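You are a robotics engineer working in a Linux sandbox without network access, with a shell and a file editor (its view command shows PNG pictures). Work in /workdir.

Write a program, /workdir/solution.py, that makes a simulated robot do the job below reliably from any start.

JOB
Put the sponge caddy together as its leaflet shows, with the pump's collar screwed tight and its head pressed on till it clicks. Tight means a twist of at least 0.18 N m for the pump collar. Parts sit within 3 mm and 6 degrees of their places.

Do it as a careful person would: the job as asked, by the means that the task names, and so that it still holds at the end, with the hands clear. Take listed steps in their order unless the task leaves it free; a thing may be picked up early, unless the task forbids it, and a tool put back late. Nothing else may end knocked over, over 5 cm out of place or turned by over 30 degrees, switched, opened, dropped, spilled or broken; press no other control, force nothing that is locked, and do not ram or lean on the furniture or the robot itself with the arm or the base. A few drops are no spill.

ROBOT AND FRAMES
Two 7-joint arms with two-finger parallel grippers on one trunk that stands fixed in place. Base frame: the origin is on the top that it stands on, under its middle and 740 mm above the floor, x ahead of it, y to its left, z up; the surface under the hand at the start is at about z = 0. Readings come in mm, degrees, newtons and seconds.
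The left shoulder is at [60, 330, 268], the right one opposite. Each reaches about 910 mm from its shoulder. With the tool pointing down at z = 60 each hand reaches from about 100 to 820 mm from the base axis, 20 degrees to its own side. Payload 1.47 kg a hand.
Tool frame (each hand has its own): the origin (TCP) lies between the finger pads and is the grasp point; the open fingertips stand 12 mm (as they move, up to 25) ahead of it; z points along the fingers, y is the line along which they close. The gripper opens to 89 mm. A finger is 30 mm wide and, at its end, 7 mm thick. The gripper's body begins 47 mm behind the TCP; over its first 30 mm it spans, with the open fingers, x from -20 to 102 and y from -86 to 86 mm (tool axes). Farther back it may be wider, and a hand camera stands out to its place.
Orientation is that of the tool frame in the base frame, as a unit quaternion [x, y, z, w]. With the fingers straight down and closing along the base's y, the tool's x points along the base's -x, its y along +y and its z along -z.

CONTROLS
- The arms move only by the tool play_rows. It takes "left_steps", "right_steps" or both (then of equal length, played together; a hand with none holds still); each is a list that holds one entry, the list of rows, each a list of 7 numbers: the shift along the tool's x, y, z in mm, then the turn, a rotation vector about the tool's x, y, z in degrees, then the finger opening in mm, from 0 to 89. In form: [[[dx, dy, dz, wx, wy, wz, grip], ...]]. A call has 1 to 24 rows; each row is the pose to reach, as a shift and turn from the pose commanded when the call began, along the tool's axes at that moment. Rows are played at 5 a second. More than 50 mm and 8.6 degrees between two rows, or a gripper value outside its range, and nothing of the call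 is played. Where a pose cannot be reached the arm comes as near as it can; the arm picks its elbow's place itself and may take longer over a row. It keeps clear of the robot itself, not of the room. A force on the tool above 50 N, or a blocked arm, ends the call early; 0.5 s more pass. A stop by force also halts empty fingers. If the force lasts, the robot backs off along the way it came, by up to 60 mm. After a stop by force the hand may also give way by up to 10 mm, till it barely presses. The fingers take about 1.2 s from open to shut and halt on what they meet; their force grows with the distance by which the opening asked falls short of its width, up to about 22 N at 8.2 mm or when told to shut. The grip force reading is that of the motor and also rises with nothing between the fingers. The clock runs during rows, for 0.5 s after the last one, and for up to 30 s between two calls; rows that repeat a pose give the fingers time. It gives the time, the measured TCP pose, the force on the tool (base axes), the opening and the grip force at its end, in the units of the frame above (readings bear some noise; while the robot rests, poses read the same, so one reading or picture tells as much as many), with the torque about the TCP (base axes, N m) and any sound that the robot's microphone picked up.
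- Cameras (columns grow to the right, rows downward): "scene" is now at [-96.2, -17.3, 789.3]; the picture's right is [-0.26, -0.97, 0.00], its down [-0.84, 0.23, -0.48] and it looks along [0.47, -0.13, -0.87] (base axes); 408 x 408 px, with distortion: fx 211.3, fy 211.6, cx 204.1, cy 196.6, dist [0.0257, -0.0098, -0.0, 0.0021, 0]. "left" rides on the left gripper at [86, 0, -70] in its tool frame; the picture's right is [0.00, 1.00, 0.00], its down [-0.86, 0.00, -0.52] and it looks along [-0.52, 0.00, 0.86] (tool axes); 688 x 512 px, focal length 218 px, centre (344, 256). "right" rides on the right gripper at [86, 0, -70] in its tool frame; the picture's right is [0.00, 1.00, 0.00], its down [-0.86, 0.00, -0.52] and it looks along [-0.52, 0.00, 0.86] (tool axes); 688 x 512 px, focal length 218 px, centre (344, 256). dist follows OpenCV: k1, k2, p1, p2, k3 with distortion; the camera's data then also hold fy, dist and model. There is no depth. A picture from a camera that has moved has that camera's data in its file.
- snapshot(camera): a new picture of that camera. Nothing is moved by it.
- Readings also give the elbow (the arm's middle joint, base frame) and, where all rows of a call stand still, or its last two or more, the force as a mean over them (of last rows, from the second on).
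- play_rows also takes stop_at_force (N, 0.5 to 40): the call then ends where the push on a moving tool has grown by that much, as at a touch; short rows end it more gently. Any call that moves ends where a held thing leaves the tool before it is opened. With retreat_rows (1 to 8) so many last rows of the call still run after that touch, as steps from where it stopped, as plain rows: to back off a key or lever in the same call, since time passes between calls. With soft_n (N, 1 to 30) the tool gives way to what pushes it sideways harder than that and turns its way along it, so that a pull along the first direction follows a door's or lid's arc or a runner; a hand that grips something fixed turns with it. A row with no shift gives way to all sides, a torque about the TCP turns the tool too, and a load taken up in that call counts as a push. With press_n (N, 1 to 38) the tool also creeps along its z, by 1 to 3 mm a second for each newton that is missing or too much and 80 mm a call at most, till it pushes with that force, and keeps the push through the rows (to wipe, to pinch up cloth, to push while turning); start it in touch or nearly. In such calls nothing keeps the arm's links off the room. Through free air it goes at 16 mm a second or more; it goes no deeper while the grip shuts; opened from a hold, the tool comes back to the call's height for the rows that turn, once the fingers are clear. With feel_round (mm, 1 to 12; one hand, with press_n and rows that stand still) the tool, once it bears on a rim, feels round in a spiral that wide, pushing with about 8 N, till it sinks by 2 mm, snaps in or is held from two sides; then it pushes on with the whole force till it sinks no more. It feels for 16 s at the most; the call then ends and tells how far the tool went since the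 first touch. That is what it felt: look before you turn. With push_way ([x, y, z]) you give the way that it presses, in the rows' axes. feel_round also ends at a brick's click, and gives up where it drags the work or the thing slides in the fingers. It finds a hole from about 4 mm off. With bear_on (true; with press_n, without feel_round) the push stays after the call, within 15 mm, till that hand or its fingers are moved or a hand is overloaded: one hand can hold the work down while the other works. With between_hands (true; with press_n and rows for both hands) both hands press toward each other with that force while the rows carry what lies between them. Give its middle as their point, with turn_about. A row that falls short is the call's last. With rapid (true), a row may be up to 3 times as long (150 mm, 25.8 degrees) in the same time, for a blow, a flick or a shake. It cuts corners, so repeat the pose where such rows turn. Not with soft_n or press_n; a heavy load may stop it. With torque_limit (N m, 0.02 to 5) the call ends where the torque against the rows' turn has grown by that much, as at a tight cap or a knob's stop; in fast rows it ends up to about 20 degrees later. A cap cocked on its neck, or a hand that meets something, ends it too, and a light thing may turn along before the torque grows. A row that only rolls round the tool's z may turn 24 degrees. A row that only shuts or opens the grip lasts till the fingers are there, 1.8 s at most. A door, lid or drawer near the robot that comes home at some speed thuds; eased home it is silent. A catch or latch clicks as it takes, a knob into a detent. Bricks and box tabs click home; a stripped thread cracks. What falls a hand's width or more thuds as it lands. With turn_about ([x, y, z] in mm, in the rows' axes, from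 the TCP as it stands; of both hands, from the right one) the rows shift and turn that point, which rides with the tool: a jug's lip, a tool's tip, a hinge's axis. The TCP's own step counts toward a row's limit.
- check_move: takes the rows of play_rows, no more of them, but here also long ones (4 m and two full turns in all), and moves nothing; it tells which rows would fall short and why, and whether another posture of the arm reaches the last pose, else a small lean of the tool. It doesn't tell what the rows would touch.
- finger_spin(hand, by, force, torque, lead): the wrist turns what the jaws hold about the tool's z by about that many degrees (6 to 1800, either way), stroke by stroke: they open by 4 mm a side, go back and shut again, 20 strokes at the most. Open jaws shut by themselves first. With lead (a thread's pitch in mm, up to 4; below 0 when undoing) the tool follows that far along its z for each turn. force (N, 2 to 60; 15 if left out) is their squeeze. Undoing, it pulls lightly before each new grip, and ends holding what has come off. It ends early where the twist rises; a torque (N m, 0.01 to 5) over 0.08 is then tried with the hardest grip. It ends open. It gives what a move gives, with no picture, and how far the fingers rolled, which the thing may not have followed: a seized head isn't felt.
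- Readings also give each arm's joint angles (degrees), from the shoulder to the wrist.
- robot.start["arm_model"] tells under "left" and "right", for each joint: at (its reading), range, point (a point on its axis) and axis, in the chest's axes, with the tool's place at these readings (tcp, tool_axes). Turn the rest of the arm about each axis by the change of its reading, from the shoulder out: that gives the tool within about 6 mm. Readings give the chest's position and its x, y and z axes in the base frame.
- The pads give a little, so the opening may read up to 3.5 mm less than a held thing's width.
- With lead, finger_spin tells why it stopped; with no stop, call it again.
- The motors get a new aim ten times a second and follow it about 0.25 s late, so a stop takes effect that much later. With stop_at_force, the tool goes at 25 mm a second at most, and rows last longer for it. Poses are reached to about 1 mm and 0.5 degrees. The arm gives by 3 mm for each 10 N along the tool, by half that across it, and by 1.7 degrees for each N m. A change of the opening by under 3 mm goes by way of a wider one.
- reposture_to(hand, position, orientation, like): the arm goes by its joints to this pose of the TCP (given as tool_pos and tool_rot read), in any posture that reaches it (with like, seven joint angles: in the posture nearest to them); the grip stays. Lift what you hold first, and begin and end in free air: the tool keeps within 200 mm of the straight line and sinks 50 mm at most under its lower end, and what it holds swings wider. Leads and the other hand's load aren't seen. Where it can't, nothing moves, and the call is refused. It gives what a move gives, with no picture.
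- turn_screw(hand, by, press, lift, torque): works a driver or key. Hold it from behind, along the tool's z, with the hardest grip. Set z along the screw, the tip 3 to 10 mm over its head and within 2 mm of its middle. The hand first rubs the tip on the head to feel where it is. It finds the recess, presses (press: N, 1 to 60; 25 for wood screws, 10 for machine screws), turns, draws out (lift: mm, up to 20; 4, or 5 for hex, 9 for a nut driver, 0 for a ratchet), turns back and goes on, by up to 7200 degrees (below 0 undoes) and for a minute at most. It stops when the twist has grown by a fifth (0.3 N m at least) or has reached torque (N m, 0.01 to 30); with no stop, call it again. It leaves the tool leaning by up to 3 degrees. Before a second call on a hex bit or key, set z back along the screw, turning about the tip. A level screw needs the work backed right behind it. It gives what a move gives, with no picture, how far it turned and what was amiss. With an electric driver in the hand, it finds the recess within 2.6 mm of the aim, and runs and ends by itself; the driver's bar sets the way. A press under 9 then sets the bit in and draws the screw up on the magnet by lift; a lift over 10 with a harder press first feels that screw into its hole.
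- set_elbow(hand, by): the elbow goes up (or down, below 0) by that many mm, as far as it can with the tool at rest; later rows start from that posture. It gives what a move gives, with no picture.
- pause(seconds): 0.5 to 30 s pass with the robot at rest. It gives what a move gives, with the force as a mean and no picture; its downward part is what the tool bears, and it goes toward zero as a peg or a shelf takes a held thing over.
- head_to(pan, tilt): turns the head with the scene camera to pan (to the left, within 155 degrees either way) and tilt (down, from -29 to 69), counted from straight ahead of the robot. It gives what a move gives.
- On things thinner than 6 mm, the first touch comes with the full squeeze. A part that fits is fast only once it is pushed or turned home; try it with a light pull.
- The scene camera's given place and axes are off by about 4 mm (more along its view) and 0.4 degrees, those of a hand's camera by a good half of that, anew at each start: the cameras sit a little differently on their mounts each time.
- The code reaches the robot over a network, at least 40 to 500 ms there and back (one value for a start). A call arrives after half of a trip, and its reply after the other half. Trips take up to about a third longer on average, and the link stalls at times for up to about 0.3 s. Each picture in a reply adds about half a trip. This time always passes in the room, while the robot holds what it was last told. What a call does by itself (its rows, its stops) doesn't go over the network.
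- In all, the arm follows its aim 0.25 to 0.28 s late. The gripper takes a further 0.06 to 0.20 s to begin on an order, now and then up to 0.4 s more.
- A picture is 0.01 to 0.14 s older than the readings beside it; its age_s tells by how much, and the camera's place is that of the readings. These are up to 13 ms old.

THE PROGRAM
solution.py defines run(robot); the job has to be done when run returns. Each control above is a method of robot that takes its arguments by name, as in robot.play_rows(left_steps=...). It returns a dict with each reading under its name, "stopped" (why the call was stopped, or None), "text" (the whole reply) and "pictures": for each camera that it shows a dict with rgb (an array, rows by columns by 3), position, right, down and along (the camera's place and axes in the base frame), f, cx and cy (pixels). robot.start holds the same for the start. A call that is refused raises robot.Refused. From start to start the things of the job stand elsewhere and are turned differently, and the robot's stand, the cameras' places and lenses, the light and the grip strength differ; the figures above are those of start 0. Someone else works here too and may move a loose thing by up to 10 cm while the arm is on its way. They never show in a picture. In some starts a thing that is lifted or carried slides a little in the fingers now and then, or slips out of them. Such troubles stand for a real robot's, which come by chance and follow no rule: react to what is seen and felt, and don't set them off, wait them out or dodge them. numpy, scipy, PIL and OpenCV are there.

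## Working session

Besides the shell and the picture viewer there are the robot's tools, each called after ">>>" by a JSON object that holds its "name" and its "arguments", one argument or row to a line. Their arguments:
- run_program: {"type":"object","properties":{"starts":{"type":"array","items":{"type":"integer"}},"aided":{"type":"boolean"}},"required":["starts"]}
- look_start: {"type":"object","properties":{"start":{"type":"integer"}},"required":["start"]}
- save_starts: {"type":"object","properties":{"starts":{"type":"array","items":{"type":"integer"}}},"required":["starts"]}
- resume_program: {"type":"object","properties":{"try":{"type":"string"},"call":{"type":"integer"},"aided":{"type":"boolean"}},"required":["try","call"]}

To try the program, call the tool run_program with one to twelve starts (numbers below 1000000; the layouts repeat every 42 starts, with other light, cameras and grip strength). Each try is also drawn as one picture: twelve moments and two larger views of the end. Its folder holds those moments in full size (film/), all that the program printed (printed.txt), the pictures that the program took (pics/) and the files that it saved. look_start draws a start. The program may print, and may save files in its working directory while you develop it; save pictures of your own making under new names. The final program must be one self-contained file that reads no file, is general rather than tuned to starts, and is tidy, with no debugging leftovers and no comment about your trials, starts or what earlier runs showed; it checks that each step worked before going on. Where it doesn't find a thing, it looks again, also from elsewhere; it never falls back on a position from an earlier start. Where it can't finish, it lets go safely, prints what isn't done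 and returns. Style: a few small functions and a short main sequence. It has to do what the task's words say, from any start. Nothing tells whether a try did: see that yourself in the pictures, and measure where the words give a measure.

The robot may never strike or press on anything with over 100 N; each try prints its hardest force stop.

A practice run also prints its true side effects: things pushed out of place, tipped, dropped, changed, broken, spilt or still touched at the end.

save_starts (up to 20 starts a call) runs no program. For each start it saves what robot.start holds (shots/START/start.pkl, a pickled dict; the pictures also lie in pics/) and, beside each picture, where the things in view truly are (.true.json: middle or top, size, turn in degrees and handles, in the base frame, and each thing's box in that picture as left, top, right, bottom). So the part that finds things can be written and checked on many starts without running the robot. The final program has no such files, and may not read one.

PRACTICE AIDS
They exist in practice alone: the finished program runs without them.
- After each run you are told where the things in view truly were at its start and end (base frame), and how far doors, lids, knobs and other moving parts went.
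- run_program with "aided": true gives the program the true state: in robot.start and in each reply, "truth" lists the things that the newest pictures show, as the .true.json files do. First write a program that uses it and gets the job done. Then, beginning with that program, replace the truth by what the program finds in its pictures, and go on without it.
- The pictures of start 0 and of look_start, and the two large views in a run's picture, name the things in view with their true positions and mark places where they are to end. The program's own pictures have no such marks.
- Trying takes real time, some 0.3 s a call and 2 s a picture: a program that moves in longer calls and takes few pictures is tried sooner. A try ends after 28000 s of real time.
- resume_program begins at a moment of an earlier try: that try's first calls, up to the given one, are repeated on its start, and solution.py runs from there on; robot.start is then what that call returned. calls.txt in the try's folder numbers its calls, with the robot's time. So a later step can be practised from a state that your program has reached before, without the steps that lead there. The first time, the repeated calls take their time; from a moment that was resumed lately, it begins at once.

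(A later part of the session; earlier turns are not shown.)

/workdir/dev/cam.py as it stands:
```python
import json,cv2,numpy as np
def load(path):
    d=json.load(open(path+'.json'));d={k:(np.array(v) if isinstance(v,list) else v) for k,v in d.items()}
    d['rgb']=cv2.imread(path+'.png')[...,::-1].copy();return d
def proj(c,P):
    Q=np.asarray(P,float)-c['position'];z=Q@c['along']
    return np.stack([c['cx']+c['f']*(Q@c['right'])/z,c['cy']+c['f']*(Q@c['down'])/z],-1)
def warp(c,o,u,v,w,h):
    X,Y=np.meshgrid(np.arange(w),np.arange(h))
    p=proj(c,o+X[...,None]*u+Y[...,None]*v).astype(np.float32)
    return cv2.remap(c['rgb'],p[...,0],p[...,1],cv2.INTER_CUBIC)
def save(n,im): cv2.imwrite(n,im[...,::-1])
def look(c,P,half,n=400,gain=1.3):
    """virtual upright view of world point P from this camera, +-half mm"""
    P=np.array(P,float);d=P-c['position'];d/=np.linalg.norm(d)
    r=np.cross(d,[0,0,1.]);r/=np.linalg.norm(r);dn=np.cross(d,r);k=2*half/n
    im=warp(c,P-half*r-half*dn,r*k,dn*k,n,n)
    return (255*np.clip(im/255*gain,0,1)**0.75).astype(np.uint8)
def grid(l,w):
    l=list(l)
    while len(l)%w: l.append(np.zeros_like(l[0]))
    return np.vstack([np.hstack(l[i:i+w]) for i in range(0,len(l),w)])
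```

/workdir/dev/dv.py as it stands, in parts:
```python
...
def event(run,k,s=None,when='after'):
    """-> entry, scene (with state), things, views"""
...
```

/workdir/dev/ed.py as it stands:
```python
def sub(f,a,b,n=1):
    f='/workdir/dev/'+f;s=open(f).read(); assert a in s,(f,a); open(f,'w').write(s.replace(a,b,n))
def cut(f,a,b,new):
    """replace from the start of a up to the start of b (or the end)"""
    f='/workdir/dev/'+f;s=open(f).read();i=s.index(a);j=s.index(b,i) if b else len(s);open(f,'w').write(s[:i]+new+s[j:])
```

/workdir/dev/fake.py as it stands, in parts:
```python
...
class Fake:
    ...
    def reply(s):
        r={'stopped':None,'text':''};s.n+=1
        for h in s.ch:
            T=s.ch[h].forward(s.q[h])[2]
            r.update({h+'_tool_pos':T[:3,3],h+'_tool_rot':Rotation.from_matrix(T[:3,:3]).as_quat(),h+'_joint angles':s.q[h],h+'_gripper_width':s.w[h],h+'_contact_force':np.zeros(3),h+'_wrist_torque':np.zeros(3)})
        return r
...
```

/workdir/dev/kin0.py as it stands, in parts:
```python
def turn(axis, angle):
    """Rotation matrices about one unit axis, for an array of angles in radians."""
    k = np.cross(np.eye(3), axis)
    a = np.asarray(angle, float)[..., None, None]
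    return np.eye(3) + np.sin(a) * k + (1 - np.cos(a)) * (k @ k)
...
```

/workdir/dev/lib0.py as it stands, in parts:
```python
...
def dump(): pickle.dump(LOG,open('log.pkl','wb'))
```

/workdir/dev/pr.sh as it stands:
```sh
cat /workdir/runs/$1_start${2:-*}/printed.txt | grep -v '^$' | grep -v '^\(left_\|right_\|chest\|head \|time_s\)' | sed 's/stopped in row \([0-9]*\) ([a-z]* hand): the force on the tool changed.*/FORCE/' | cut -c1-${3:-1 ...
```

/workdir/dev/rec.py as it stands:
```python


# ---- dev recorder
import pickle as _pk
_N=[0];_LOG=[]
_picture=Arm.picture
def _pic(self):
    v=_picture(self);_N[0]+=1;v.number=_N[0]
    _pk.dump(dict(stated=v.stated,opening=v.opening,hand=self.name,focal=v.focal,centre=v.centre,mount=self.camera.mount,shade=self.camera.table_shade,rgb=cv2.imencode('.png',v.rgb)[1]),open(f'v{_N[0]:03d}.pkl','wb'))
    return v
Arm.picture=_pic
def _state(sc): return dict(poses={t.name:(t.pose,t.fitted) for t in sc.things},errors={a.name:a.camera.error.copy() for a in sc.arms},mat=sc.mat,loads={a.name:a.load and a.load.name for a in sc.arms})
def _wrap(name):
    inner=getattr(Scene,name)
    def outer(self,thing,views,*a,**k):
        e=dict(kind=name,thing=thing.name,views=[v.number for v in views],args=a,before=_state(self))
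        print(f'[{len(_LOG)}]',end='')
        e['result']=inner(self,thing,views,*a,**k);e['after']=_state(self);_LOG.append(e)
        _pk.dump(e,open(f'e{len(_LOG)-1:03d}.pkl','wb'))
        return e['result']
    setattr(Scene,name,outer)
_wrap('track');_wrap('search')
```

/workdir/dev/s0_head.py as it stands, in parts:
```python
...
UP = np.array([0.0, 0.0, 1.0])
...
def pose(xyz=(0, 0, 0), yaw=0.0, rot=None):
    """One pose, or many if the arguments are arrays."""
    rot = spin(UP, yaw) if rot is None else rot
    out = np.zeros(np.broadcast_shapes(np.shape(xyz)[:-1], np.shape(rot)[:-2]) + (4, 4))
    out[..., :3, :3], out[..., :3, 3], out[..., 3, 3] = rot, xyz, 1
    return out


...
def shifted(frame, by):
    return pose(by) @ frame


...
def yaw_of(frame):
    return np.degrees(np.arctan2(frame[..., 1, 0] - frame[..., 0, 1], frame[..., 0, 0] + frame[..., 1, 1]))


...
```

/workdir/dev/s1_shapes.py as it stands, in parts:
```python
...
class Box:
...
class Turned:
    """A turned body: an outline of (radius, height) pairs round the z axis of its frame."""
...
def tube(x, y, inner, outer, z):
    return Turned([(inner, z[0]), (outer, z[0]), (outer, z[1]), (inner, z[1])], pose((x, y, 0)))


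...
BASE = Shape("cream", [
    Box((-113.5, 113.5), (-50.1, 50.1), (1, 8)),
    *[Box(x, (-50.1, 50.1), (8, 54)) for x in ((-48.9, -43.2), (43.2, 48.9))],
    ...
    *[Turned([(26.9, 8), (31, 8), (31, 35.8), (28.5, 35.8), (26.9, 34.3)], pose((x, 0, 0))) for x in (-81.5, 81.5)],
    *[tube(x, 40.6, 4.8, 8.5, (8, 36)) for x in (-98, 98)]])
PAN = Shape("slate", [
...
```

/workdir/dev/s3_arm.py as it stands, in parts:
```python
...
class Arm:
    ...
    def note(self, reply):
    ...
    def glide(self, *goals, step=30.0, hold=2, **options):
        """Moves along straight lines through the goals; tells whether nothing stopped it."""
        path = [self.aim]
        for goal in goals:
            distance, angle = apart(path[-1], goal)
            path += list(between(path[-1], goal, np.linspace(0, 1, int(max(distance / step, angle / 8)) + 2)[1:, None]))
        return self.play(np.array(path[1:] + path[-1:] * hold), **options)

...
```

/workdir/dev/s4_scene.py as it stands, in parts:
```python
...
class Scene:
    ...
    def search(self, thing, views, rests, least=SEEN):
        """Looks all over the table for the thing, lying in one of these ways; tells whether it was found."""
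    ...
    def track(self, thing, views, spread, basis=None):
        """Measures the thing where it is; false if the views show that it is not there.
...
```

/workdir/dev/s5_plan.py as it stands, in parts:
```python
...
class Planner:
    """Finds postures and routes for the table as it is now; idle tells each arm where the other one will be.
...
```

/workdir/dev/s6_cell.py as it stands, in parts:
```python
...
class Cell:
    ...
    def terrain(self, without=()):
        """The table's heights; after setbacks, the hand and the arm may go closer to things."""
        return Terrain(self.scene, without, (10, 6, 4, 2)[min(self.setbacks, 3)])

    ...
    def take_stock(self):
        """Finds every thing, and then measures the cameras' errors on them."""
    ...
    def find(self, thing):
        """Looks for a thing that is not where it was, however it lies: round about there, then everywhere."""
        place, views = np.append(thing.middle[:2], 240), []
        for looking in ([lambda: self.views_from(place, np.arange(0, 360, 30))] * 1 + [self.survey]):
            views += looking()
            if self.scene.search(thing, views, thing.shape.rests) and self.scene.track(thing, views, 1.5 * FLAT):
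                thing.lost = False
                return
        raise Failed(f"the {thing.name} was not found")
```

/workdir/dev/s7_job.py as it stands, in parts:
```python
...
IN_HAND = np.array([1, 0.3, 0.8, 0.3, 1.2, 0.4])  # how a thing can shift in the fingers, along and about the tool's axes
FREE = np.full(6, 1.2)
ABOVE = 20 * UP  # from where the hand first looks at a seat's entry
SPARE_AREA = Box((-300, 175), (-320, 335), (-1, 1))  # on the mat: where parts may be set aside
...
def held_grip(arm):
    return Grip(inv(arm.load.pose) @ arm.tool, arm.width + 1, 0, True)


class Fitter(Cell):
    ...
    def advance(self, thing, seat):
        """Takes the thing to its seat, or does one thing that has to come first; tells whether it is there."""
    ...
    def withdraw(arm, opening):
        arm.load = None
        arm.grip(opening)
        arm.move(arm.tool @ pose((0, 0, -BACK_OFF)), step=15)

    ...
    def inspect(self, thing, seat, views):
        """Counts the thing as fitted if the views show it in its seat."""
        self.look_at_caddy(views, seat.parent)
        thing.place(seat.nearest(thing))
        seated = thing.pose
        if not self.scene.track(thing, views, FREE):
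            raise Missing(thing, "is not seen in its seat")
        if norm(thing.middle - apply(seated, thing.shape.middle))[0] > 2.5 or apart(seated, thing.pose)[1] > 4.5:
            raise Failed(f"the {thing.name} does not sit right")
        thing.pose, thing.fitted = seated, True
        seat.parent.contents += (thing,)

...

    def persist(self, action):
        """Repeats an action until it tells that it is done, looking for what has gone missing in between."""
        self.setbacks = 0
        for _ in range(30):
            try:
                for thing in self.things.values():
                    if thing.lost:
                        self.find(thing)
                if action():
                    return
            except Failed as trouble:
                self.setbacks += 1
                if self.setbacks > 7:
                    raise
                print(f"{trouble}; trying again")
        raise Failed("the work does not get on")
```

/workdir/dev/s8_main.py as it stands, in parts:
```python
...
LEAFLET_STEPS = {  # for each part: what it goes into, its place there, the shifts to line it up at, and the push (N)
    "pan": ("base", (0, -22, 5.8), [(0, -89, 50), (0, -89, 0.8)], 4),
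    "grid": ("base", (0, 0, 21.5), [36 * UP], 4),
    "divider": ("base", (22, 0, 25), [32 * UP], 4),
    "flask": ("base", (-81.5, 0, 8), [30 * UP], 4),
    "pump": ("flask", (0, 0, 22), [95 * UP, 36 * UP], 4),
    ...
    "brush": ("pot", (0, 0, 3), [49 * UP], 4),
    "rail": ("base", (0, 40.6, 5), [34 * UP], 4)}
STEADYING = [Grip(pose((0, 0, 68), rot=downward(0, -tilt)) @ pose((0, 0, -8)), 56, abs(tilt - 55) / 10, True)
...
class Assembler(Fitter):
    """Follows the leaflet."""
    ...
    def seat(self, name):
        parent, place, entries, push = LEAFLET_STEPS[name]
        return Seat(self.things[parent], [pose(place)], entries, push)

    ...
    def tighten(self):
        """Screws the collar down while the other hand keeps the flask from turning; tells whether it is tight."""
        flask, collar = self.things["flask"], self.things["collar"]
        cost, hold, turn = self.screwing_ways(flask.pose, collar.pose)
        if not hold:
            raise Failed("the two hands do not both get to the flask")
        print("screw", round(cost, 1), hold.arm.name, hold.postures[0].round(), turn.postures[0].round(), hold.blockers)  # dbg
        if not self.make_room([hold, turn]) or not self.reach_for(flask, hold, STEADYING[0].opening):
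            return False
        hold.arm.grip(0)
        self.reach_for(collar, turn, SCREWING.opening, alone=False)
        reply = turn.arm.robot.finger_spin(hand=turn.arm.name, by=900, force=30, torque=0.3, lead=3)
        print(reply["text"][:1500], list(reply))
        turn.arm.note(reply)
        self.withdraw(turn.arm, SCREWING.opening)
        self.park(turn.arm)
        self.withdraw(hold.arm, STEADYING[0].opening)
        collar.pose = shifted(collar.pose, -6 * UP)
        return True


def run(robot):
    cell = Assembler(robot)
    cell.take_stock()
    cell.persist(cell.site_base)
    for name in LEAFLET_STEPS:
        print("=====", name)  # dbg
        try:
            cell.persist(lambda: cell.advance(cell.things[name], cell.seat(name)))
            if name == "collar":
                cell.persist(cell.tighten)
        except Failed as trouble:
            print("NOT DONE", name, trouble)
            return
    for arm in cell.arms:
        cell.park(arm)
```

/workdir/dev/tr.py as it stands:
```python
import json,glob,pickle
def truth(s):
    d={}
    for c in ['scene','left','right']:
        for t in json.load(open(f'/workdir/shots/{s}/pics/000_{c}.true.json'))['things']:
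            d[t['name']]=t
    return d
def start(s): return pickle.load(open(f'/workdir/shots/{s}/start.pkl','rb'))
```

```bash
cd /workdir/dev; python3 - <<'E'
from ed import *
cut('s1_shapes.py','    Box((-113.5, 113.5)','    *[tube(x, 40.6','''    Box((-113.6, 113.6), (-50.1, 51), (2.3, 7.6)),
    *[Box(x, (-50.1, 50.1), (7.6, 54)) for x in ((-48.9, -43.2), (43.2, 48.9))],
    *[Box(x, (-50.1, 36), (7.6, 26.5)) for x in ((-43.2, -39.1), (39.1, 43.2))],
    *[Box(x, y, (low, 54)) for x in ((-43.2, 19.3), (24.7, 43.2)) for y, low in (((36, 50.1), 7.6), ((-50.1, -36), 26.1))],
    Box((19.3, 24.7), (41.3, 50.1), (7.6, 54)), Box((19.3, 24.7), (-50.1, -41.3), (26.1, 54)),
    Box((19.3, 24.7), (36, 41.3), (7.6, 30)), Box((19.3, 24.7), (-41.3, -36), (26.1, 30)),
    *[Turned([(26.9, 7.6), (31, 7.6), (31, 35.8), (28.5, 35.8), (26.9, 34.3)], pose((x, 0, 0))) for x in (-81.5, 81.5)],
''')
sub('s1_shapes.py','4.8, 8.5, (8, 36)','4.8, 8.5, (7.6, 36)')
sub('s8_main.py','(0, -22, 5.8), [(0, -89, 50), (0, -89, 0.8)]','(0, -22.3, 9), [(0, -89, 48), (0, -89, 1.4)]')
sub('s8_main.py','(0, 0, 21.5), [36 * UP]','(0, 0, 26), [32 * UP]')
sub('s8_main.py','(22, 0, 25), [32 * UP]','(22, 0, 30), [28 * UP]')
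sub('s8_main.py','(0, 40.6, 5), [34 * UP]','(0, 40.6, 8), [32 * UP]')
from dv import *
for k in (13,15,16,17,19,20):
    e,sc,th,v=event(25,k,9);print(k,th['base'].pose[:3,3],yaw_of(th['base'].pose).round(1),v[0].tool[:3,3])
E
grep -n "" ../runs/025_start9/calls.txt | sed -n 72,112p | cut -c1-190
```

```text
13 [ 352.11 -224.06    0.05] 129.1 [ 386.13 -195.71  122.97]
15 [ 371.98 -202.55   -0.03] 130.4 [ 386.4  -205.02  240.24]
16 [ 371.57 -202.69   -0.03] 130.5 [ 404.23 -172.86  121.82]
17 [ 371.57 -202.69   -0.03] 130.5 [ 337.83 -229.26  122.29]
19 [ 309.84 -233.1    -0.04] 130.1 [ 390.7  -236.72  239.86]
20 [ 310.11 -232.92   -0.04] 130.1 [ 276.45 -260.41  122.04]
72:72 166.6 s play_rows
73:73 168.4 s play_rows
74:74 168.5 s snapshot
75:75 170.2 s play_rows
76:76 172.9 s play_rows
77:77 174.2 s play_rows
78:78 175.6 s play_rows
79:79 177.7 s play_rows
80:80 179.9 s reposture_to
81:81 182.0 s play_rows
82:82 182.8 s play_rows
83:83 182.9 s snapshot
84:84 187.1 s reposture_to
85:85 188.4 s play_rows
86:86 190.2 s play_rows
87:87 190.4 s snapshot
88:88 192.1 s play_rows
89:89 192.3 s snapshot
90:90 197.5 s reposture_to
91:91 198.7 s play_rows
92:92 200.4 s play_rows
93:93 200.5 s snapshot
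94:94 202.3 s play_rows
95:95 204.9 s play_rows
96:96 206.4 s play_rows
97:97 207.8 s play_rows
98:98 210.9 s reposture_to
99:99 212.2 s play_rows
100:100 212.3 s snapshot
101:101 215.0 s play_rows
102:102 215.2 s snapshot
103:103 216.8 s play_rows
104:104 218.4 s play_rows
105:105 219.7 s play_rows
106:106 220.9 s play_rows
107:107 223.1 s play_rows
108:108 225.1 s play_rows
109:109 225.2 s snapshot
110:110 227.4 s play_rows
111:111 230.6 s reposture_to
112:112 231.8 s play_rows
```

```bash
cd /workdir/dev; python3 - <<'E'
from ed import *
sub('s7_job.py','FREE = np.full(6, 1.2)\n','SEATED = np.array([0.8, 1, 1, 0.8, 0.8, 0.6])  # and in its seat\n')
sub('s7_job.py','self.scene.track(thing, views, FREE)','self.scene.track(thing, views, SEATED, pose(thing.middle, rot=seated[:3, :3]))')
sub('s6_cell.py','if self.scene.search(thing, views, thing.shape.rests) and','if views and self.scene.search(thing, views, thing.shape.rests) and')
sub('s7_job.py','''    def persist(self''','''    def stand_clear(self):
        """Sets down whatever is held, if need be straight below, and parks both arms."""
        for arm in sorted(self.arms, key=lambda arm: (arm.load is None, arm.parked)):
            for action in (self.set_down, self.lower, self.park):
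                try:
                    if arm.load or action == self.park:
                        action(arm)
                except Failed as trouble:
                    print(trouble)

    def lower(self, arm):
        arm.glide(shifted(arm.tool, -arm.tool[2, 3] * UP), step=5, stop_at_force=3)
        self.withdraw(arm, held_grip(arm).opening)

    def persist(self''')
cut('s8_main.py','def run(robot):',None,'''def run(robot):
    cell = Assembler(robot)
    try:
        cell.take_stock()
        cell.persist(cell.site_base)
        for name in LEAFLET_STEPS:
            print("=====", name)  # dbg
            cell.persist(lambda: cell.advance(cell.things[name], cell.seat(name)))
            if name == "collar":
                cell.persist(cell.tighten)
    except Failed as trouble:
        print("NOT DONE", trouble)
    cell.stand_clear()
''')
sub('rec.py',"mat=sc.mat,","mat=sc.mat,postures={a.name:(a.posture,a.width) for a in sc.arms},")
sub('s8_main.py','print(reply["text"][:1500], list(reply))\n        turn.arm.note(reply)','turn.arm.note(reply)\n        print("spin", turn.arm.said, turn.arm.tool[:3, 3], turn.arm.torque, turn.arm.width)  # dbg')
E
cat >> rec.py <<'E'
_route=Planner.route
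def _rt(self,arm,goal,cargo):
    try: return _route(self,arm,goal,cargo)
    except Failed:
        _pk.dump(dict(maps={k:v.astype(np.int32) for k,v in self.terrain.maps.items()},axes=self.terrain.axes,margin=self.terrain.margin,idle=self.idle[arm],hand=arm.name,posture=arm.posture,width=arm.width,goal=goal,cargo=cargo),open('route.pkl','wb'))
        print('route',arm.posture.round(),goal.round());raise
Planner.route=_rt
_run=run
def run(robot):
    import builtins,sys
    lines=[];p=builtins.print
    _run(robot)
    p('\n'*3+'.'*1500)
E
bash mk.sh rec.py; python3 off.py 2
```

```text
2 ok  17s 432 maxcost 6.7 ['SITES2', 'MOVED', 'pan>pan', 'pan>flask', 'pan>head']
```

>>> {"name": "run_program", "arguments": {
  "starts": [9,21]
}}

```text
start 9: the program ran to its end; ended at 819 s after 389 calls; force stops 0; side effects: none; picture: runs/026_start9/film.png
truly, at the start (base frame, mm): caddy base middle [352.0, -225.0, 27.0], turned 129.0 degrees; drip pan middle [284.0, -454.0, 11.0], turned -6.0 degrees; drain grid middle [421.0, -418.0, 16.0], turned -93.0 degrees; sponge divider middle [523.0, -428.0, 30.0], turned -73.0 degrees; soap flask middle [260.0, -37.0, 56.0], turned -168.0 degrees; pump unit middle [538.0, -46.0, 76.0], turned -89.0 degrees; brush pot middle [388.0, -6.0, 24.0], turned -70.0 degrees; knob brush middle [522.0, 76.0, 40.0], turned 51.0 degrees; rail bow middle [517.0, -224.0, 75.0], turned -89.0 degrees; pump collar middle [175.0, -122.0, 10.0], turned -171.0 degrees; pump head middle [162.0, -23.0, 11.0], turned -149.0 degrees; turned pump stand middle [538.0, -46.0, 50.0], turned -89.0 degrees; scrap tray middle [305.0, 150.0, 11.0], turned 0.0 degrees; slotted block middle [523.0, -428.0, 11.0], turned -73.0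 degrees; long drilled block middle [518.0, -224.0, 17.0], turned -89.0 degrees; leaflet middle [684.0, -259.0, 133.0], turned -91.0 degrees
truly, at the end (base frame, mm): caddy base middle [369.0, -234.0, 27.0], turned -104.0 degrees; drip pan middle [348.0, -227.0, 19.0], turned -104.0 degrees; drain grid middle [369.0, -233.0, 42.0], turned -103.0 degrees; sponge divider middle [362.0, -255.0, 55.0], turned -103.0 degrees; soap flask middle [417.0, -146.0, 92.0], turned 170.0 degrees; pump unit middle [418.0, -146.0, 124.0], turned -93.0 degrees; brush pot middle [388.0, -6.0, 24.0], turned -70.0 degrees; knob brush middle [522.0, 76.0, 40.0], turned 51.0 degrees; rail bow middle [517.0, -224.0, 75.0], turned -89.0 degrees; pump collar middle [417.0, -146.0, 150.0], turned 144.0 degrees; pump head middle [431.0, -146.0, 188.0], turned 1.0 degrees
0.74 0.66 0.61] score 0.78 [-0.4  0.3  0. ] [-0. -0. -0.]
[148]  track pump worth 0.56 [0.21 0.27 0.25] score 0.05 [-1.8  1.5  0. ] [-0.  0.  0.]
[149]  track head worth 0.91 [0.63 0.53 0.51] score 0.57 [0.4 0.1 0.3] [-0.  0.  0.]
stopped before entry [ 0.6 -0.8 28.3] [ 0.9 -0.6  0.5]
[150]  track base worth 0.66 [0.74 0.67 0.62] score 0.79 [ 0.4 -0.1  0. ] [-0. -0. -0.]
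[151]  track pump worth 0.56 [0.23 0.27 0.24] score 0.11 [-1.9 -2.4  0. ] [ 0.  0. -0.]
[152]  track head worth 0.89 [0.6  0.51 0.47] score 0.56 [-0.2  0.1 -0.2] [-0.  0. -0.]
stopped before entry [-1.   0.2 28.5] [-0.4  0.6  0.4]
[153]  track base worth 0.67 [0.73 0.66 0.61] score 0.79 [-0.3 -0.   0. ] [-0. -0.  0.]
[154]  track pump worth 0.56 [0.25 0.22 0.33] score 0.34 [25.8  1.6  0. ] [ 0.  0. -0.]
[155]  track head worth 0.89 [0.6  0.49 0.49] score 0.56 [-0.  -0.1 -0.1] [ 0. -0.  0.]
stopped before entry [ 0.5 -0.  28.8] [-0.7 -0.1  0.2]
NOT DONE the head does not go in
there is no place to set the head down



............................................................................................................................................................................................................................................................................................................................................................................................................................................................................................................................................................................................................................................................................................................................................................................................................................................................................................................................................................................................................................................................................................................................................................................................................................................................................................................................................................................................................................................................................................................................................................

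start 21: the program ran to its end; ended at 1332 s after 580 calls; force stops 0; side effects: none; picture: runs/026_start21/film.png
truly, at the start (base frame, mm): caddy base middle [351.0, -134.0, 27.0], turned -96.0 degrees; drip pan middle [207.0, -396.0, 11.0], turned 117.0 degrees; drain grid middle [393.0, -333.0, 16.0], turned -101.0 degrees; sponge divider middle [513.0, -382.0, 30.0], turned -78.0 degrees; soap flask middle [477.0, 163.0, 56.0], turned 3.0 degrees; pump unit middle [508.0, 6.0, 76.0], turned -80.0 degrees; brush pot middle [359.0, 66.0, 24.0], turned 43.0 degrees; knob brush middle [192.0, -140.0, 40.0], turned 156.0 degrees; rail bow middle [504.0, -173.0, 75.0], turned -101.0 degrees; pump collar middle [226.0, -273.0, 10.0], turned -28.0 degrees; pump head middle [233.0, -219.0, 11.0], turned 0.0 degrees; turned pump stand middle [508.0, 6.0, 50.0], turned -80.0 degrees; slotted block middle [513.0, -382.0, 11.0], turned -78.0 degrees; scrap tray middle [305.0, 200.0, 11.0], turned 0.0 degrees; long drilled block middle [505.0, -173.0, 17.0], turned -101.0 degrees; leaflet middle [680.0, -182.0, 133.0], turned -91.0 degrees
truly, at the end (base frame, mm): caddy base middle [347.0, -138.0, 27.0], turned -96.0 degrees; drip pan middle [324.0, -135.0, 19.0], turned -96.0 degrees; drain grid middle [347.0, -137.0, 42.0], turned -96.0 degrees; sponge divider middle [343.0, -159.0, 55.0], turned -96.0 degrees; soap flask middle [355.0, -57.0, 64.0], turned -18.0 degrees; pump unit middle [355.0, -57.0, 96.0], turned -84.0 degrees; brush pot middle [337.0, -219.0, 32.0], turned 9.0 degrees; knob brush middle [336.0, -218.0, 52.0], turned -172.0 degrees; rail bow middle [383.0, -142.0, 79.0], turned -96.0 degrees; pump collar middle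 [355.0, -57.0, 120.0], turned 72.0 degrees; pump head middle [341.0, -56.0, 161.0], turned 174.0 degrees
76, -70], 0) (30, [21, 10, 0, 118, 13, 80, -68], 0)
[166]  track rail worth 0.78 [0.32 0.23 0.19] score 0.40 [ 0.5 -0.4 -0. ] [-0.   0.  -0.4]
the rail is no longer where it was; trying again
[167]search rail 0.31 [[0.1, -1.0, 0.0], [317.0, 260.1, 4.1]]
[168]search rail 0.31 [[-0.1, -1.0, 0.0], [320.4, 259.5, 4.2]]
the rail was not found; trying again
[169]search rail 0.34 [[1.0, 0.0, 0.0], [436.3, -299.8, 4.2]]
[170]search rail 0.31 [[0.0, -1.0, 0.0], [317.7, 263.2, 4.2]]
the rail was not found; trying again
[171]search rail 0.38 [[0.0, -1.0, 0.0], [319.8, 262.2, 4.2]]
[172]search rail 0.33 [[0.1, -1.0, 0.0], [312.8, 264.9, 4.1]]
the rail was not found; trying again
[173]search rail 0.29 [[0.2, -1.0, 0.0], [299.8, 248.5, 4.2]]
[174]search rail 0.29 [[-0.0, -1.0, 0.0], [318.3, 262.4, 4.2]]
the rail was not found; trying again
[175]search rail 0.33 [[-0.1, -1.0, 0.0], [321.2, 251.1, 4.1]]
[176]search rail 0.29 [[-0.1, -1.0, 0.0], [322.0, 259.7, 4.2]]
NOT DONE the rail was not found



...............................................................................................................................................................................................................................................................................................................................................................................................................................................................................................................................................................................................................................................................................................................................................................................................................................................................................................................................................................................................................................................................................................................................................................................................................................................................................................................................................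.............................................................................................................................................................................................................
```

```bash
cd /workdir/dev; bash pr.sh 026 21 190 | grep -v '^\[.*search' | grep -v '^\.\.\.' | sed 's/ track//; s/worth /w/; s/score /s/; s/\b0\././g; s/  */ /g' | awk '/===== pan/{f=1} f' | head -175 | grep -v 'base w' | cut -c1-170
```

```text
===== pan
set aside pan
plan pan right grip 1.1 cost 3.0 (15, [-6, -18, 0, 172, -13, 39, -22], 0) (15, [76, 17, 0, 132, -24, 38, -54], 0)
[13] pan w0.58 [.61 .55 .52] s0.68 [ .3 -.1 -. ] [-. . -.]
gripped pan 13.9 [.9 .5 .5]
the pan slipped out of the fingers; trying again
the right hand did not get where it should: stopped in row 1 (right hand): the held thing left the tool; the commanded pose is now the measured one
[15] pan w2.00 [.48 .44 .4 ] s0.65 [ .4 -.1 -. ] [ . -. -.3]
set aside pan
plan pan right grip 1.1 cost 2.9 (15, [-6, -18, 0, 172, -13, 39, -22], 0) (15, [78, 16, 0, 131, -14, 45, -31], 0)
[16] pan w0.59 [.6 .55 .5 ] s0.66 [ . -.3 -. ] [-. . -.1]
gripped pan 13.8 [ .4 -.6 .9]
[17] pan w0.17 [.61 .57 .37] s0.52 [-.6 .1 .4] [ .1 .1 -.2]
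[18] pan w0.20 [.66 .61 .54] s0.61 [-.2 -.1 .3] [ .2 -.1 . ]
insert pan [ .1 -.9 -.4] [-.6 -.5 .4] True 
[19] pan w0.59 [.59 .52 .48] s0.63 [ .4 -.2 -. ] [ . -. -.5]
plan pan left grip .6 cost 4.6 (0, [63, 4, 0, 151, 0, 25, -28], 0) (0, [64, 23, 0, 120, 0, 37, 59], 16384)
set aside brush
plan brush left grip .0 cost .7 (0, [74, 16, 0, 124, 0, 40, 25], 0) (0, [40, 15, 0, 126, 0, 39, -5], 0)
[20] brush w1.00 [.55 .49 .45] s0.58 [ .7 .1 -. ] [-. -. .]
the fingers met something at the brush; trying again
plan pan left grip .0 cost 4.3 (0, [63, 5, 0, 151, 0, 24, -28], 0) (0, [64, 24, 0, 120, 0, 36, 59], 16384)
set aside brush
plan brush left grip .0 cost .5 (0, [74, 16, 0, 124, 0, 40, -50], 0) (0, [33, 12, 0, 130, 0, 38, -27], 0)
[21] brush w1.00 [.55 .5 .45] s0.59 [-.3 .2 -. ] [-. -. .]
gripped brush 31.4 [ .4 -.5 .4]
[22] brush w0.78 [.44 .47 .45] s0.56 [ . -1. -.6] [-.1 .3 . ]
[23] brush w0.80 [.57 .53 .33] s0.54 [-. .1 -. ] [-.1 .5 -. ]
insert brush [.7 .5 1.2] [-.8 -.2 .7] True 
[24] brush w1.00 [.5 .34 .41] s0.59 [.3 .3 . ] [ . -. -.]
plan pan left grip .0 cost 1.7 (0, [63, 5, 0, 151, 0, 24, -28], 0) (0, [64, 24, 0, 120, 0, 36, 59], 0)
[25] pan w1.00 [.67 .6 .55] s0.63 [. .4 . ] [-. -. .3]
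gripped pan 14.0 [-.2 .2 .1]
[27] pan w0.95 [.53 .56 .39] s0.50 [ .6 -.8 -.6] [-.1 .1 .2]
[29] pan w0.97 [.65 .43 .54] s0.51 [-.3 .1 .1] [-. .1 -. ]
[31] pan w0.95 [.48 .41 .43] s0.45 [.6 .1 .9] [ . -.7 -. ]
insert pan [-79.9 7.7 2.5] [-.3 -.6 1.1] True 
felt [-.8 1.4 2.8] [ . -1.1 -.2] {'stopped': None, "left joints allow a turn about the tool's z of": [270.0, -150.0], 'the left tool went since the first touch': [78.7, -
insert pan [ .5 -.3 . ] [.1 .2 .4] True 
[33] pan w0.70 [.62 .48 .49] s0.62 [-.5 . -.4] [-.3 .3 .1]
===== grid
plan grid right grip .0 cost .9 (0, [-1, -1, 0, 157, 0, 24, 11], 0) (0, [34, -3, 0, 153, 0, 30, 40], 0)
[34] grid w1.00 [.61 .55 .5 ] s0.72 [-. -. .] [ . -. .]
gripped grid 11.8 [ .3 .3 -.4]
[36] grid w0.81 [.43 .59 .55] s0.49 [-.3 .3 -2.1] [.4 .5 . ]
[38] grid w0.78 [.41 .63 .43] s0.59 [1.5 . 3.8] [-.8 1.5 -.5]
insert grid [-.3 .5 30.5] [ .2 .1 -.7] True 
felt [2.2 .2 4. ] [-.3 .8 1.7] {'stopped': 'stopped in row 1 (right hand): it sank and bears again, or is held from two sides; the commanded pose is now the measured one'
insert grid [.4 .1 4. ] [ .1 -.6 .5] True 
felt [-3.7 -3.7 3.6] [5.8 2.7 2.1] {'stopped': None, "right joints allow a turn about the tool's z of": [140.0, -210.0], 'the right tool went since the first touch': [-3.
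insert grid [-. .1 3.3] [.1 .1 .1] True 
[40] grid w0.78 [.52 .53 .55] s0.51 [-1.3 -.3 2.8] [ .2 -1.4 .4]
[42] grid w0.77 [.68 .59 .43] s0.48 [-.2 . .1] [-. .2 . ]
insert grid [1.2 .5 .8] [-1.1 .3 .6] True 
[44] grid w0.70 [.57 .48 .41] s0.66 [-.4 .4 -.5] [ .1 .6 -.3]
===== divider
plan divider right grip .6 cost 1.2 (2, [-6, 12, 0, 132, -3, 35, -16], 0) (0, [31, -12, 0, 155, 0, 37, 37], 0)
[45] divider w0.81 [.54 .48 .43] s0.69 [ 1. -. .] [-. . -.3]
gripped divider 4.0 [ .8 -.4 .1]
[47] divider w0.55 [.51 .42 .5 ] s0.52 [ .2 . -. ] [ .1 .1 -. ]
[49] divider w0.58 [.46 .61 .5 ] s0.66 [3.2 .1 3.8] [-.9 -3.5 .3]
insert divider [ 1.3 -.8 -.2] [ .3 -.2 -.4] True 
[51] divider w0.83 [.56 .51 .46] s0.64 [ .4 -.1 .1] [. .2 .4]
===== flask
plan flask right grip .0 cost .4 (0, [50, 43, 0, 79, 0, 58, -1], 0) (0, [43, 1, 0, 141, 0, 38, 4], 0)
[52] flask w1.00 [.55 .49 .46] s0.64 [-.8 -.1 . ] [. . .]
gripped flask 52.2 [-.4 1. -.1]
[54] flask w0.92 [.5 .47 .42] s0.64 [-.1 .2 -.1] [ .2 -.1 . ]
[56] flask w0.92 [.49 .48 .41] s0.61 [-.3 -. .2] [ . -.4 -. ]
insert flask [-.5 .5 25.2] [-.5 -.5 -.1] True 
felt [-.6 -. -.3] [-.3 -.5 .1] {'stopped': 'stopped in row 1 (right hand): it sank and bears again, or is held from two sides; the commanded pose is now the measured one'
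insert flask [-.1 .1 -.3] [ .1 -1. .7] True 
[58] flask w0.80 [.44 .45 .31] s0.66 [-.1 -.5 -2.7] [ .9 -1.4 -. ]
the flask does not sit right; trying again
plan flask right grip .0 cost .6 (2, [43, 0, 0, 143, -2, 35, 20], 0) (0, [43, 1, 0, 141, 0, 38, -72], 0)
[59] flask w0.78 [.5 .45 .42] s0.66 [.2 .3 . ] [-. -. -.]
gripped flask 50.6 [-.4 -.1 -.2]
[61] flask w0.91 [.4 .43 .41] s0.69 [-.9 .5 -1.7] [ .4 -1.6 . ]
[63] flask w0.89 [.52 .46 .43] s0.68 [ .3 -. -.2] [. .1 . ]
insert flask [-.2 .5 24.6] [-.2 -.4 . ] True 
felt [-1.2 -. -.8] [-.4 -.6 .5] {'stopped': 'stopped in row 1 (right hand): it sank and bears again, or is held from two sides; the commanded pose is now the measured one
insert flask [ . .1 -.9] [-1.2 .1 1.7] False 
[65] flask w0.81 [.43 .41 .37] s0.62 [-. -.4 -.9] [-.1 -.1 -. ]
===== pump
plan pump right grip .0 cost .3 (1, [37, 22, 0, 105, 0, 52, 1], 0) (0, [43, -6, 0, 138, 0, 49, 3], 0)
[66] pump w0.75 [.51 .46 .43] s0.64 [-.4 -. . ] [-. -. -.]
gripped pump 16.1 [ .2 -.6 .3]
[68] flask w0.77 [.33 .26 .27] s0.54 [ .3 .1 -. ] [-. -. -.]
[69] pump w0.75 [.52 .46 .4 ] s0.35 [-.2 .1 -. ] [ .1 -.6 . ]
the pump is hard to see in the fingers
[71] flask w0.75 [.36 .3 .33] s0.50 [ .2 -.4 -. ] [-. -. -.]
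[72] pump w0.75 [.54 .51 .47] s0.42 [-.2 .2 .5] [ .2 -1. -. ]
[74] flask w0.69 [.4 .34 .31] s0.59 [-.1 -.3 . ] [-. -. -.]
[75] pump w0.58 [.56 .51 .31] s0.37 [-.1 -. .4] [ .1 -.6 -. ]
the pump is hard to see in the fingers
insert pump [-1. .3 -.2] [ . -.2 .9] True 
[77] flask w0.62 [.32 .26 .24] s0.51 [-.2 -. . ] [-. -. -.]
[78] pump w0.75 [.5 .52 .49] s0.71 [-.4 -1.1 4.4] [ 1.6 -1.3 . ]
the pump does not sit right; trying again
plan pump right grip .0 cost .5 (2, [43, -5, 0, 135, 0, 52, 48], 0) (0, [43, -6, 0, 138, 0, 49, 33], 0)
[79] pump w0.66 [.44 .44 .41] s0.63 [ .6 -1. -.1] [ . . -.]
gripped pump 16.0 [-.6 .1 .7]
[81] flask w0.77 [.34 .3 .27] s0.58 [-.5 -. . ] [-. . -.]
[82] pump w0.70 [.37 .47 .47] s0.50 [.4 .3 .2] [1.4 .4 . ]
[84] flask w0.78 [.3 .3 .27] s0.59 [ 1.1 -.6 -. ] [-. . -.]
[85] pump w0.73 [.52 .48 .47] s0.44 [-.1 .1 .1] [-. .1 . ]
[87] flask w0.70 [.34 .34 .34] s0.57 [-. .2 . ] [-. -. -.]
[88] pump w0.56 [.45 .39 .29] s0.34 [-.1 -.1 .2] [ .1 -.8 -. ]
the pump is hard to see in the fingers
insert pump [.1 1.2 4.1] [ . .1 -.3] True 
felt [-.6 .3 4.1] [1.2 .2 3.5] {'stopped': None, "right joints allow a turn about the tool's z of": [120.0, -220.0], 'the right tool went since the first touch': [-1.1, -
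insert pump [-.9 -.5 4.2] [.9 .5 1.6] True 
felt [.2 2.2 4. ] [-.6 -1.5 4.7] {'stopped': None, "right joints allow a turn about the tool's z of": [120.0, -220.0], 'the right tool went since the first touch': [.3, 1
insert pump [.1 .5 3.8] [ .1 -.1 1.3] True 
[90] flask w0.78 [.3 .26 .24] s0.56 [-.3 -.3 -. ] [-. -. -.]
[91] pump w0.73 [.48 .45 .41] s0.44 [-.1 .2 .1] [-.3 -.5 -. ]
[93] flask w0.78 [.3 .28 .25] s0.53 [-.3 -.2 . ] [-. -. -.]
[94] pump w0.75 [.48 .45 .46] s0.40 [-.2 .1 .1] [-. -.2 -. ]
the pump is hard to see in the fingers
[96] flask w0.73 [.34 .35 .32] s0.58 [-4.3 1.8 . ] [. . .]
[97] pump w0.53 [.42 .38 .42] s0.37 [-9.6 -.3 9. ] [.6 6.7 .3]
the pump is hard to see in the fingers
insert pump [-.6 . 31.5] [-.3 -.6 .7] True 
felt [ 2.3 -1.2 4.1] [.7 . 6. ] {'stopped': None, "right joints allow a turn about the tool's z of": [130.0, -220.0], 'the right tool went since the first touch': [.5, -1
insert pump [.8 .6 3.9] [ .6 -1.5 1.1] True 
felt [ 2.6 -1.6 3.5] [. 1. 4.7] {'stopped': None, "right joints allow a turn about the tool's z of": [130.0, -220.0], 'the right tool went since the first touch': [1.1, -
insert pump [-.3 .4 3.1] [-.2 1.3 .7] True 
[99] flask w0.78 [.2 .36 .33] s0.62 [ 2. -2.1 -. ] [-. -. -.]
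[100] pump w0.73 [.47 .47 .44] s0.46 [-3.5 -.4 4.1] [-.7 1.7 . ]
[102] flask w0.83 [.35 .35 .33] s0.58 [.2 .1 . ] [-. -. -.]
[103] pump w0.73 [.52 .42 .42] s0.43 [. .1 .1] [-. -.2 -. ]
[105] flask w0.70 [.4 .37 .22] s0.61 [ .1 .4 -. ] [-. . -.]
[106] pump w0.55 [.53 .49 .4 ] s0.39 [-.3 -. .2] [ . -.4 -. ]
the pump is hard to see in the fingers
insert pump [ .5 . -.8] [. .4 2.6] False 
[108] flask w0.69 [.4 .35 .23] s0.57 [ .5 -.1 -. ] [-. . -.]
[109] pump w0.66 [.46 .43 .4 ] s0.62 [-.3 -.2 -.1] [ .1 -.2 -. ]
===== collar
plan collar left grip .0 cost 1.7 (0, [48, 50, 35, 86, -33, 54, 5], 0) (0, [53, 9, 0, 121, 0, 50, 2], 0)
[110] collar w1.00 [.61 .56 .5 ] s0.56 [.4 .3 . ] [ . . -.]
gripped collar 34.3 [ . -.6 -.4]
[112] pump w0.70 [.54 .44 .44] s0.48 [ .9 .4 -. ] [. . .]
```

```bash
cd /workdir/dev; cat > pr.sh <<'E'
cat /workdir/runs/$1_start${2:-*}/printed.txt | grep -v '^$' | grep -v '^\(left_\|right_\|chest\|head \|time_s\|\.\.\.\)' | sed 's/ track//; s/worth /w/; s/score /s/; s/\b0\././g; s/  */ /g; s/-\.\([] ]\)/.\1/g; s/; the commanded pose[^,]*//; s/"[a-z]* joints allow[^]]*\], //; s/stopped in row [0-9]* ([a-z]* hand): //' | cut -c1-${3:-150}
E
bash pr.sh 026 21 400 | awk '/===== collar/{f=1} f' | grep -v 'base w' | head -75 | cut -c1-330
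```

```text
===== collar
plan collar left grip .0 cost 1.7 (0, [48, 50, 35, 86, -33, 54, 5], 0) (0, [53, 9, 0, 121, 0, 50, 2], 0)
[110] collar w1.00 [.61 .56 .5 ] s0.56 [.4 .3 . ] [ . . .]
gripped collar 34.3 [ . -.6 -.4]
[112] pump w0.70 [.54 .44 .44] s0.48 [ .9 .4 . ] [. . .]
[113] collar w0.77 [.24 .64 .58] s0.66 [-.1 -.9 -5. ] [-.2 -.2 . ]
[115] pump w0.55 [.58 .51 .48] s0.53 [ .1 . . ] [. . .]
[116] collar w0.78 [.74 .65 .6 ] s0.66 [ .1 .1 -.1] [ . .2 . ]
[118] pump w0.36 [.54 .5 .46] s0.49 [ .1 -.2 . ] [. . .]
[119] collar w0.73 [.77 .69 .64] s0.68 [ .1 . -.2] [ . . .]
insert collar [.7 .8 .3] [. .7 1. ] True 
[121] pump w0.47 [.57 .5 .48] s0.49 [ 1. -.2 . ] [. . .]
[122] collar w0.72 [.68 .64 .59] s0.67 [-.1 .3 .6] [-.1 .3 . ]
screw 1.5 left [ 73. 19. . 130. -77. 57. -37.] [ 43. -5. . 138. . 47. 33.] 0
[123] flask w0.67 [.4 .39 .36] s0.44 [.9 .4 . ] [. . .]
[124] collar w0.73 [.48 .42 .4 ] s0.65 [-1.1 . . ] [. . .]
spin {'stopped': None, 'fingers rolled': 300.0, 'strokes': 5} [361.3 -62.1 149.7] [-.01 .03 -.03] 86.5
===== head
plan head left grip .0 cost .5 (0, [74, 35, 0, 104, 0, 42, -105], 0) (0, [52, 6, 0, 118, 0, 56, 46], 0)
 split the left arm refused a move: it found no way there; nothing moved
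 split the left arm refused a move: it found no way there; nothing moved
the left arm refused a move: it found no way there; nothing moved; trying again
plan head left grip .0 cost 1.0 (0, [74, 35, 0, 104, 0, 42, -105], 0) (0, [52, 6, 0, 118, 0, 56, 46], 0)
[125] head w1.00 [.57 .51 .47] s0.63 [-.2 . . ] [. . -.4]
gripped head 26.6 [.2 .5 .9]
[127] pump w0.56 [.45 .46 .42] s0.48 [-.4 .9 . ] [ .1 . . ]
[128] head w0.77 [.48 .49 .46] s0.51 [-1.9 -.9 -.1] [.1 5.4 .7]
[130] pump w0.42 [.36 .34 .31] s0.34 [ . -.2 . ] [ . . .]
[131] head w0.78 [.54 .45 .48] s0.53 [.3 .1 . ] [. -.3 . ]
insert head [ 1.7 -3. -.3] [-1.5 2. 18. ] False snap
[133] pump w0.20 [.33 .23 .22] s0.36 [-.2 -.5 . ] [ . . .]
[134] head w1.00 [.66 .58 .54] s0.68 [-.1 .6 -.2] [-.1 .1 .2]
===== pot
plan pot left grip .0 cost .4 (0, [41, 6, 0, 144, 0, 30, -6], 0) (0, [63, 39, 0, 90, 0, 51, -17], 0)
[135] pot w1.00 [.63 .57 .53] s0.67 [-.5 .4 . ] [. . .]
gripped pot 50.1 [ .6 -.9 .7]
[137] pot w0.80 [.6 .56 .52] s0.73 [. . .3] [. -.5 . ]
[139] pot w0.81 [.61 .52 .49] s0.64 [ .3 . -.1] [.1 .1 . ]
insert pot [-.2 -.2 24. ] [-.2 .2 -.7] True 
felt [-2.8 1. .4] [ .2 -.5 1. ] {'stopped': 'it sank and bears again, or is held from two sides, 'the left tool went since the first touch': [-2.9, 1.3, .0], 'stopped in row 1 (left hand)': 'it sank and bears again, or is held from two sides; the commanded pose is now the measured one'}
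insert pot [-.2 -.5 .4] [-.4 . .8] True 
[141] pot w0.83 [.64 .51 .43] s0.73 [ .1 -.1 . ] [ .1 -.2 . ]
===== brush
plan brush left grip .0 cost .3 (0, [33, 12, 0, 130, 0, 38, 3], 0) (0, [63, 37, 0, 90, 0, 54, 0], 0)
[142] brush w1.00 [.6 .54 .49] s0.58 [-.5 .7 . ] [. . .]
gripped brush 31.5 [ . -1. 1.4]
[144] pot w0.53 [.62 .57 .52] s0.58 [ . -.4 . ] [ . . .]
[145] brush w0.80 [.46 .48 .45] s0.59 [-1.3 -.3 -1.3] [ .3 1.8 . ]
[147] pot w0.50 [.61 .37 .5 ] s0.49 [.4 . . ] [ . . .]
[148] brush w0.77 [.49 .44 .41] s0.56 [.4 . .1] [. -.3 . ]
insert brush [-.8 .4 2.6] [-.3 . .3] True 
felt [-1.4 -2.3 2. ] [1. 1.4 2.2] {'stopped': None, 'the left tool went since the first touch': [-1.7, -1.5, -.3]}
insert brush [.1 .2 2. ] [-.4 .7 1.7] True 
felt [-1.5 3.6 2. ] [-1. -1. 3.8] {'stopped': None, 'the left tool went since the first touch': [-1.7, 3.6, -.1]}
insert brush [.7 .1 1.7] [.3 .6 .9] True 
[150] pot w0.50 [.45 .46 .43] s0.46 [-1. . .] [ . . .]
[151] brush w0.48 [.65 .59 .42] s0.65 [ .1 -.7 .3] [-.1 -.2 . ]
===== rail
plan rail right grip .0 cost 1.1 (29, [13, 27, 0, 93, 12, 87, -69], 0) (30, [21, 10, 0, 117, 13, 80, -68], 0)
[152] rail w0.75 [.49 .43 .4 ] s0.58 [-.3 -.3 . ] [. . -.2]
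gripped rail 14.1 [.1 . .3]
[154] rail w0.69 [.51 .46 .31] s0.43 [ .1 .2 -.1] [-.2 -.3 . ]
[156] rail w0.69 [.53 .33 .3 ] s0.44 [. . .2] [. .1 . ]
insert rail [.4 .4 .1] [ .1 -.8 1.2] True 
[158] rail w0.78 [.28 .45 .29] s0.57 [-.2 -2.7 .2] [ 2.9 -.2 -.2]
the rail does not sit right; trying again
plan rail right grip .0 cost 1.2 (27, [22, 6, 0, 121, 13, 77, 113], 0) (30, [21, 10, 0, 118, 13, 80, 111], 0)
[159] rail w0.78 [.5 .45 .42] s0.44 [.1 .2 . ] [. . .1]
gripped rail 13.6 [.6 .3 . ]
[161] rail w0.69 [.48 .29 .32] s0.43 [.5 .1 .3] [. . .1]
[163] rail w0.70 [.48 .35 .29] s0.37 [-.4 -.2 .1] [ .1 .1 -.1]
the rail is hard to see in the fingers
insert rail [. -.4 .5] [-.2 -.6 .6] True 
[165] rail w0.77 [.27 .34 .27] s0.45 [ .3 -5.9 -1.7] [ 1.6 3.2 -1.6]
the rail does not sit right; trying again
```

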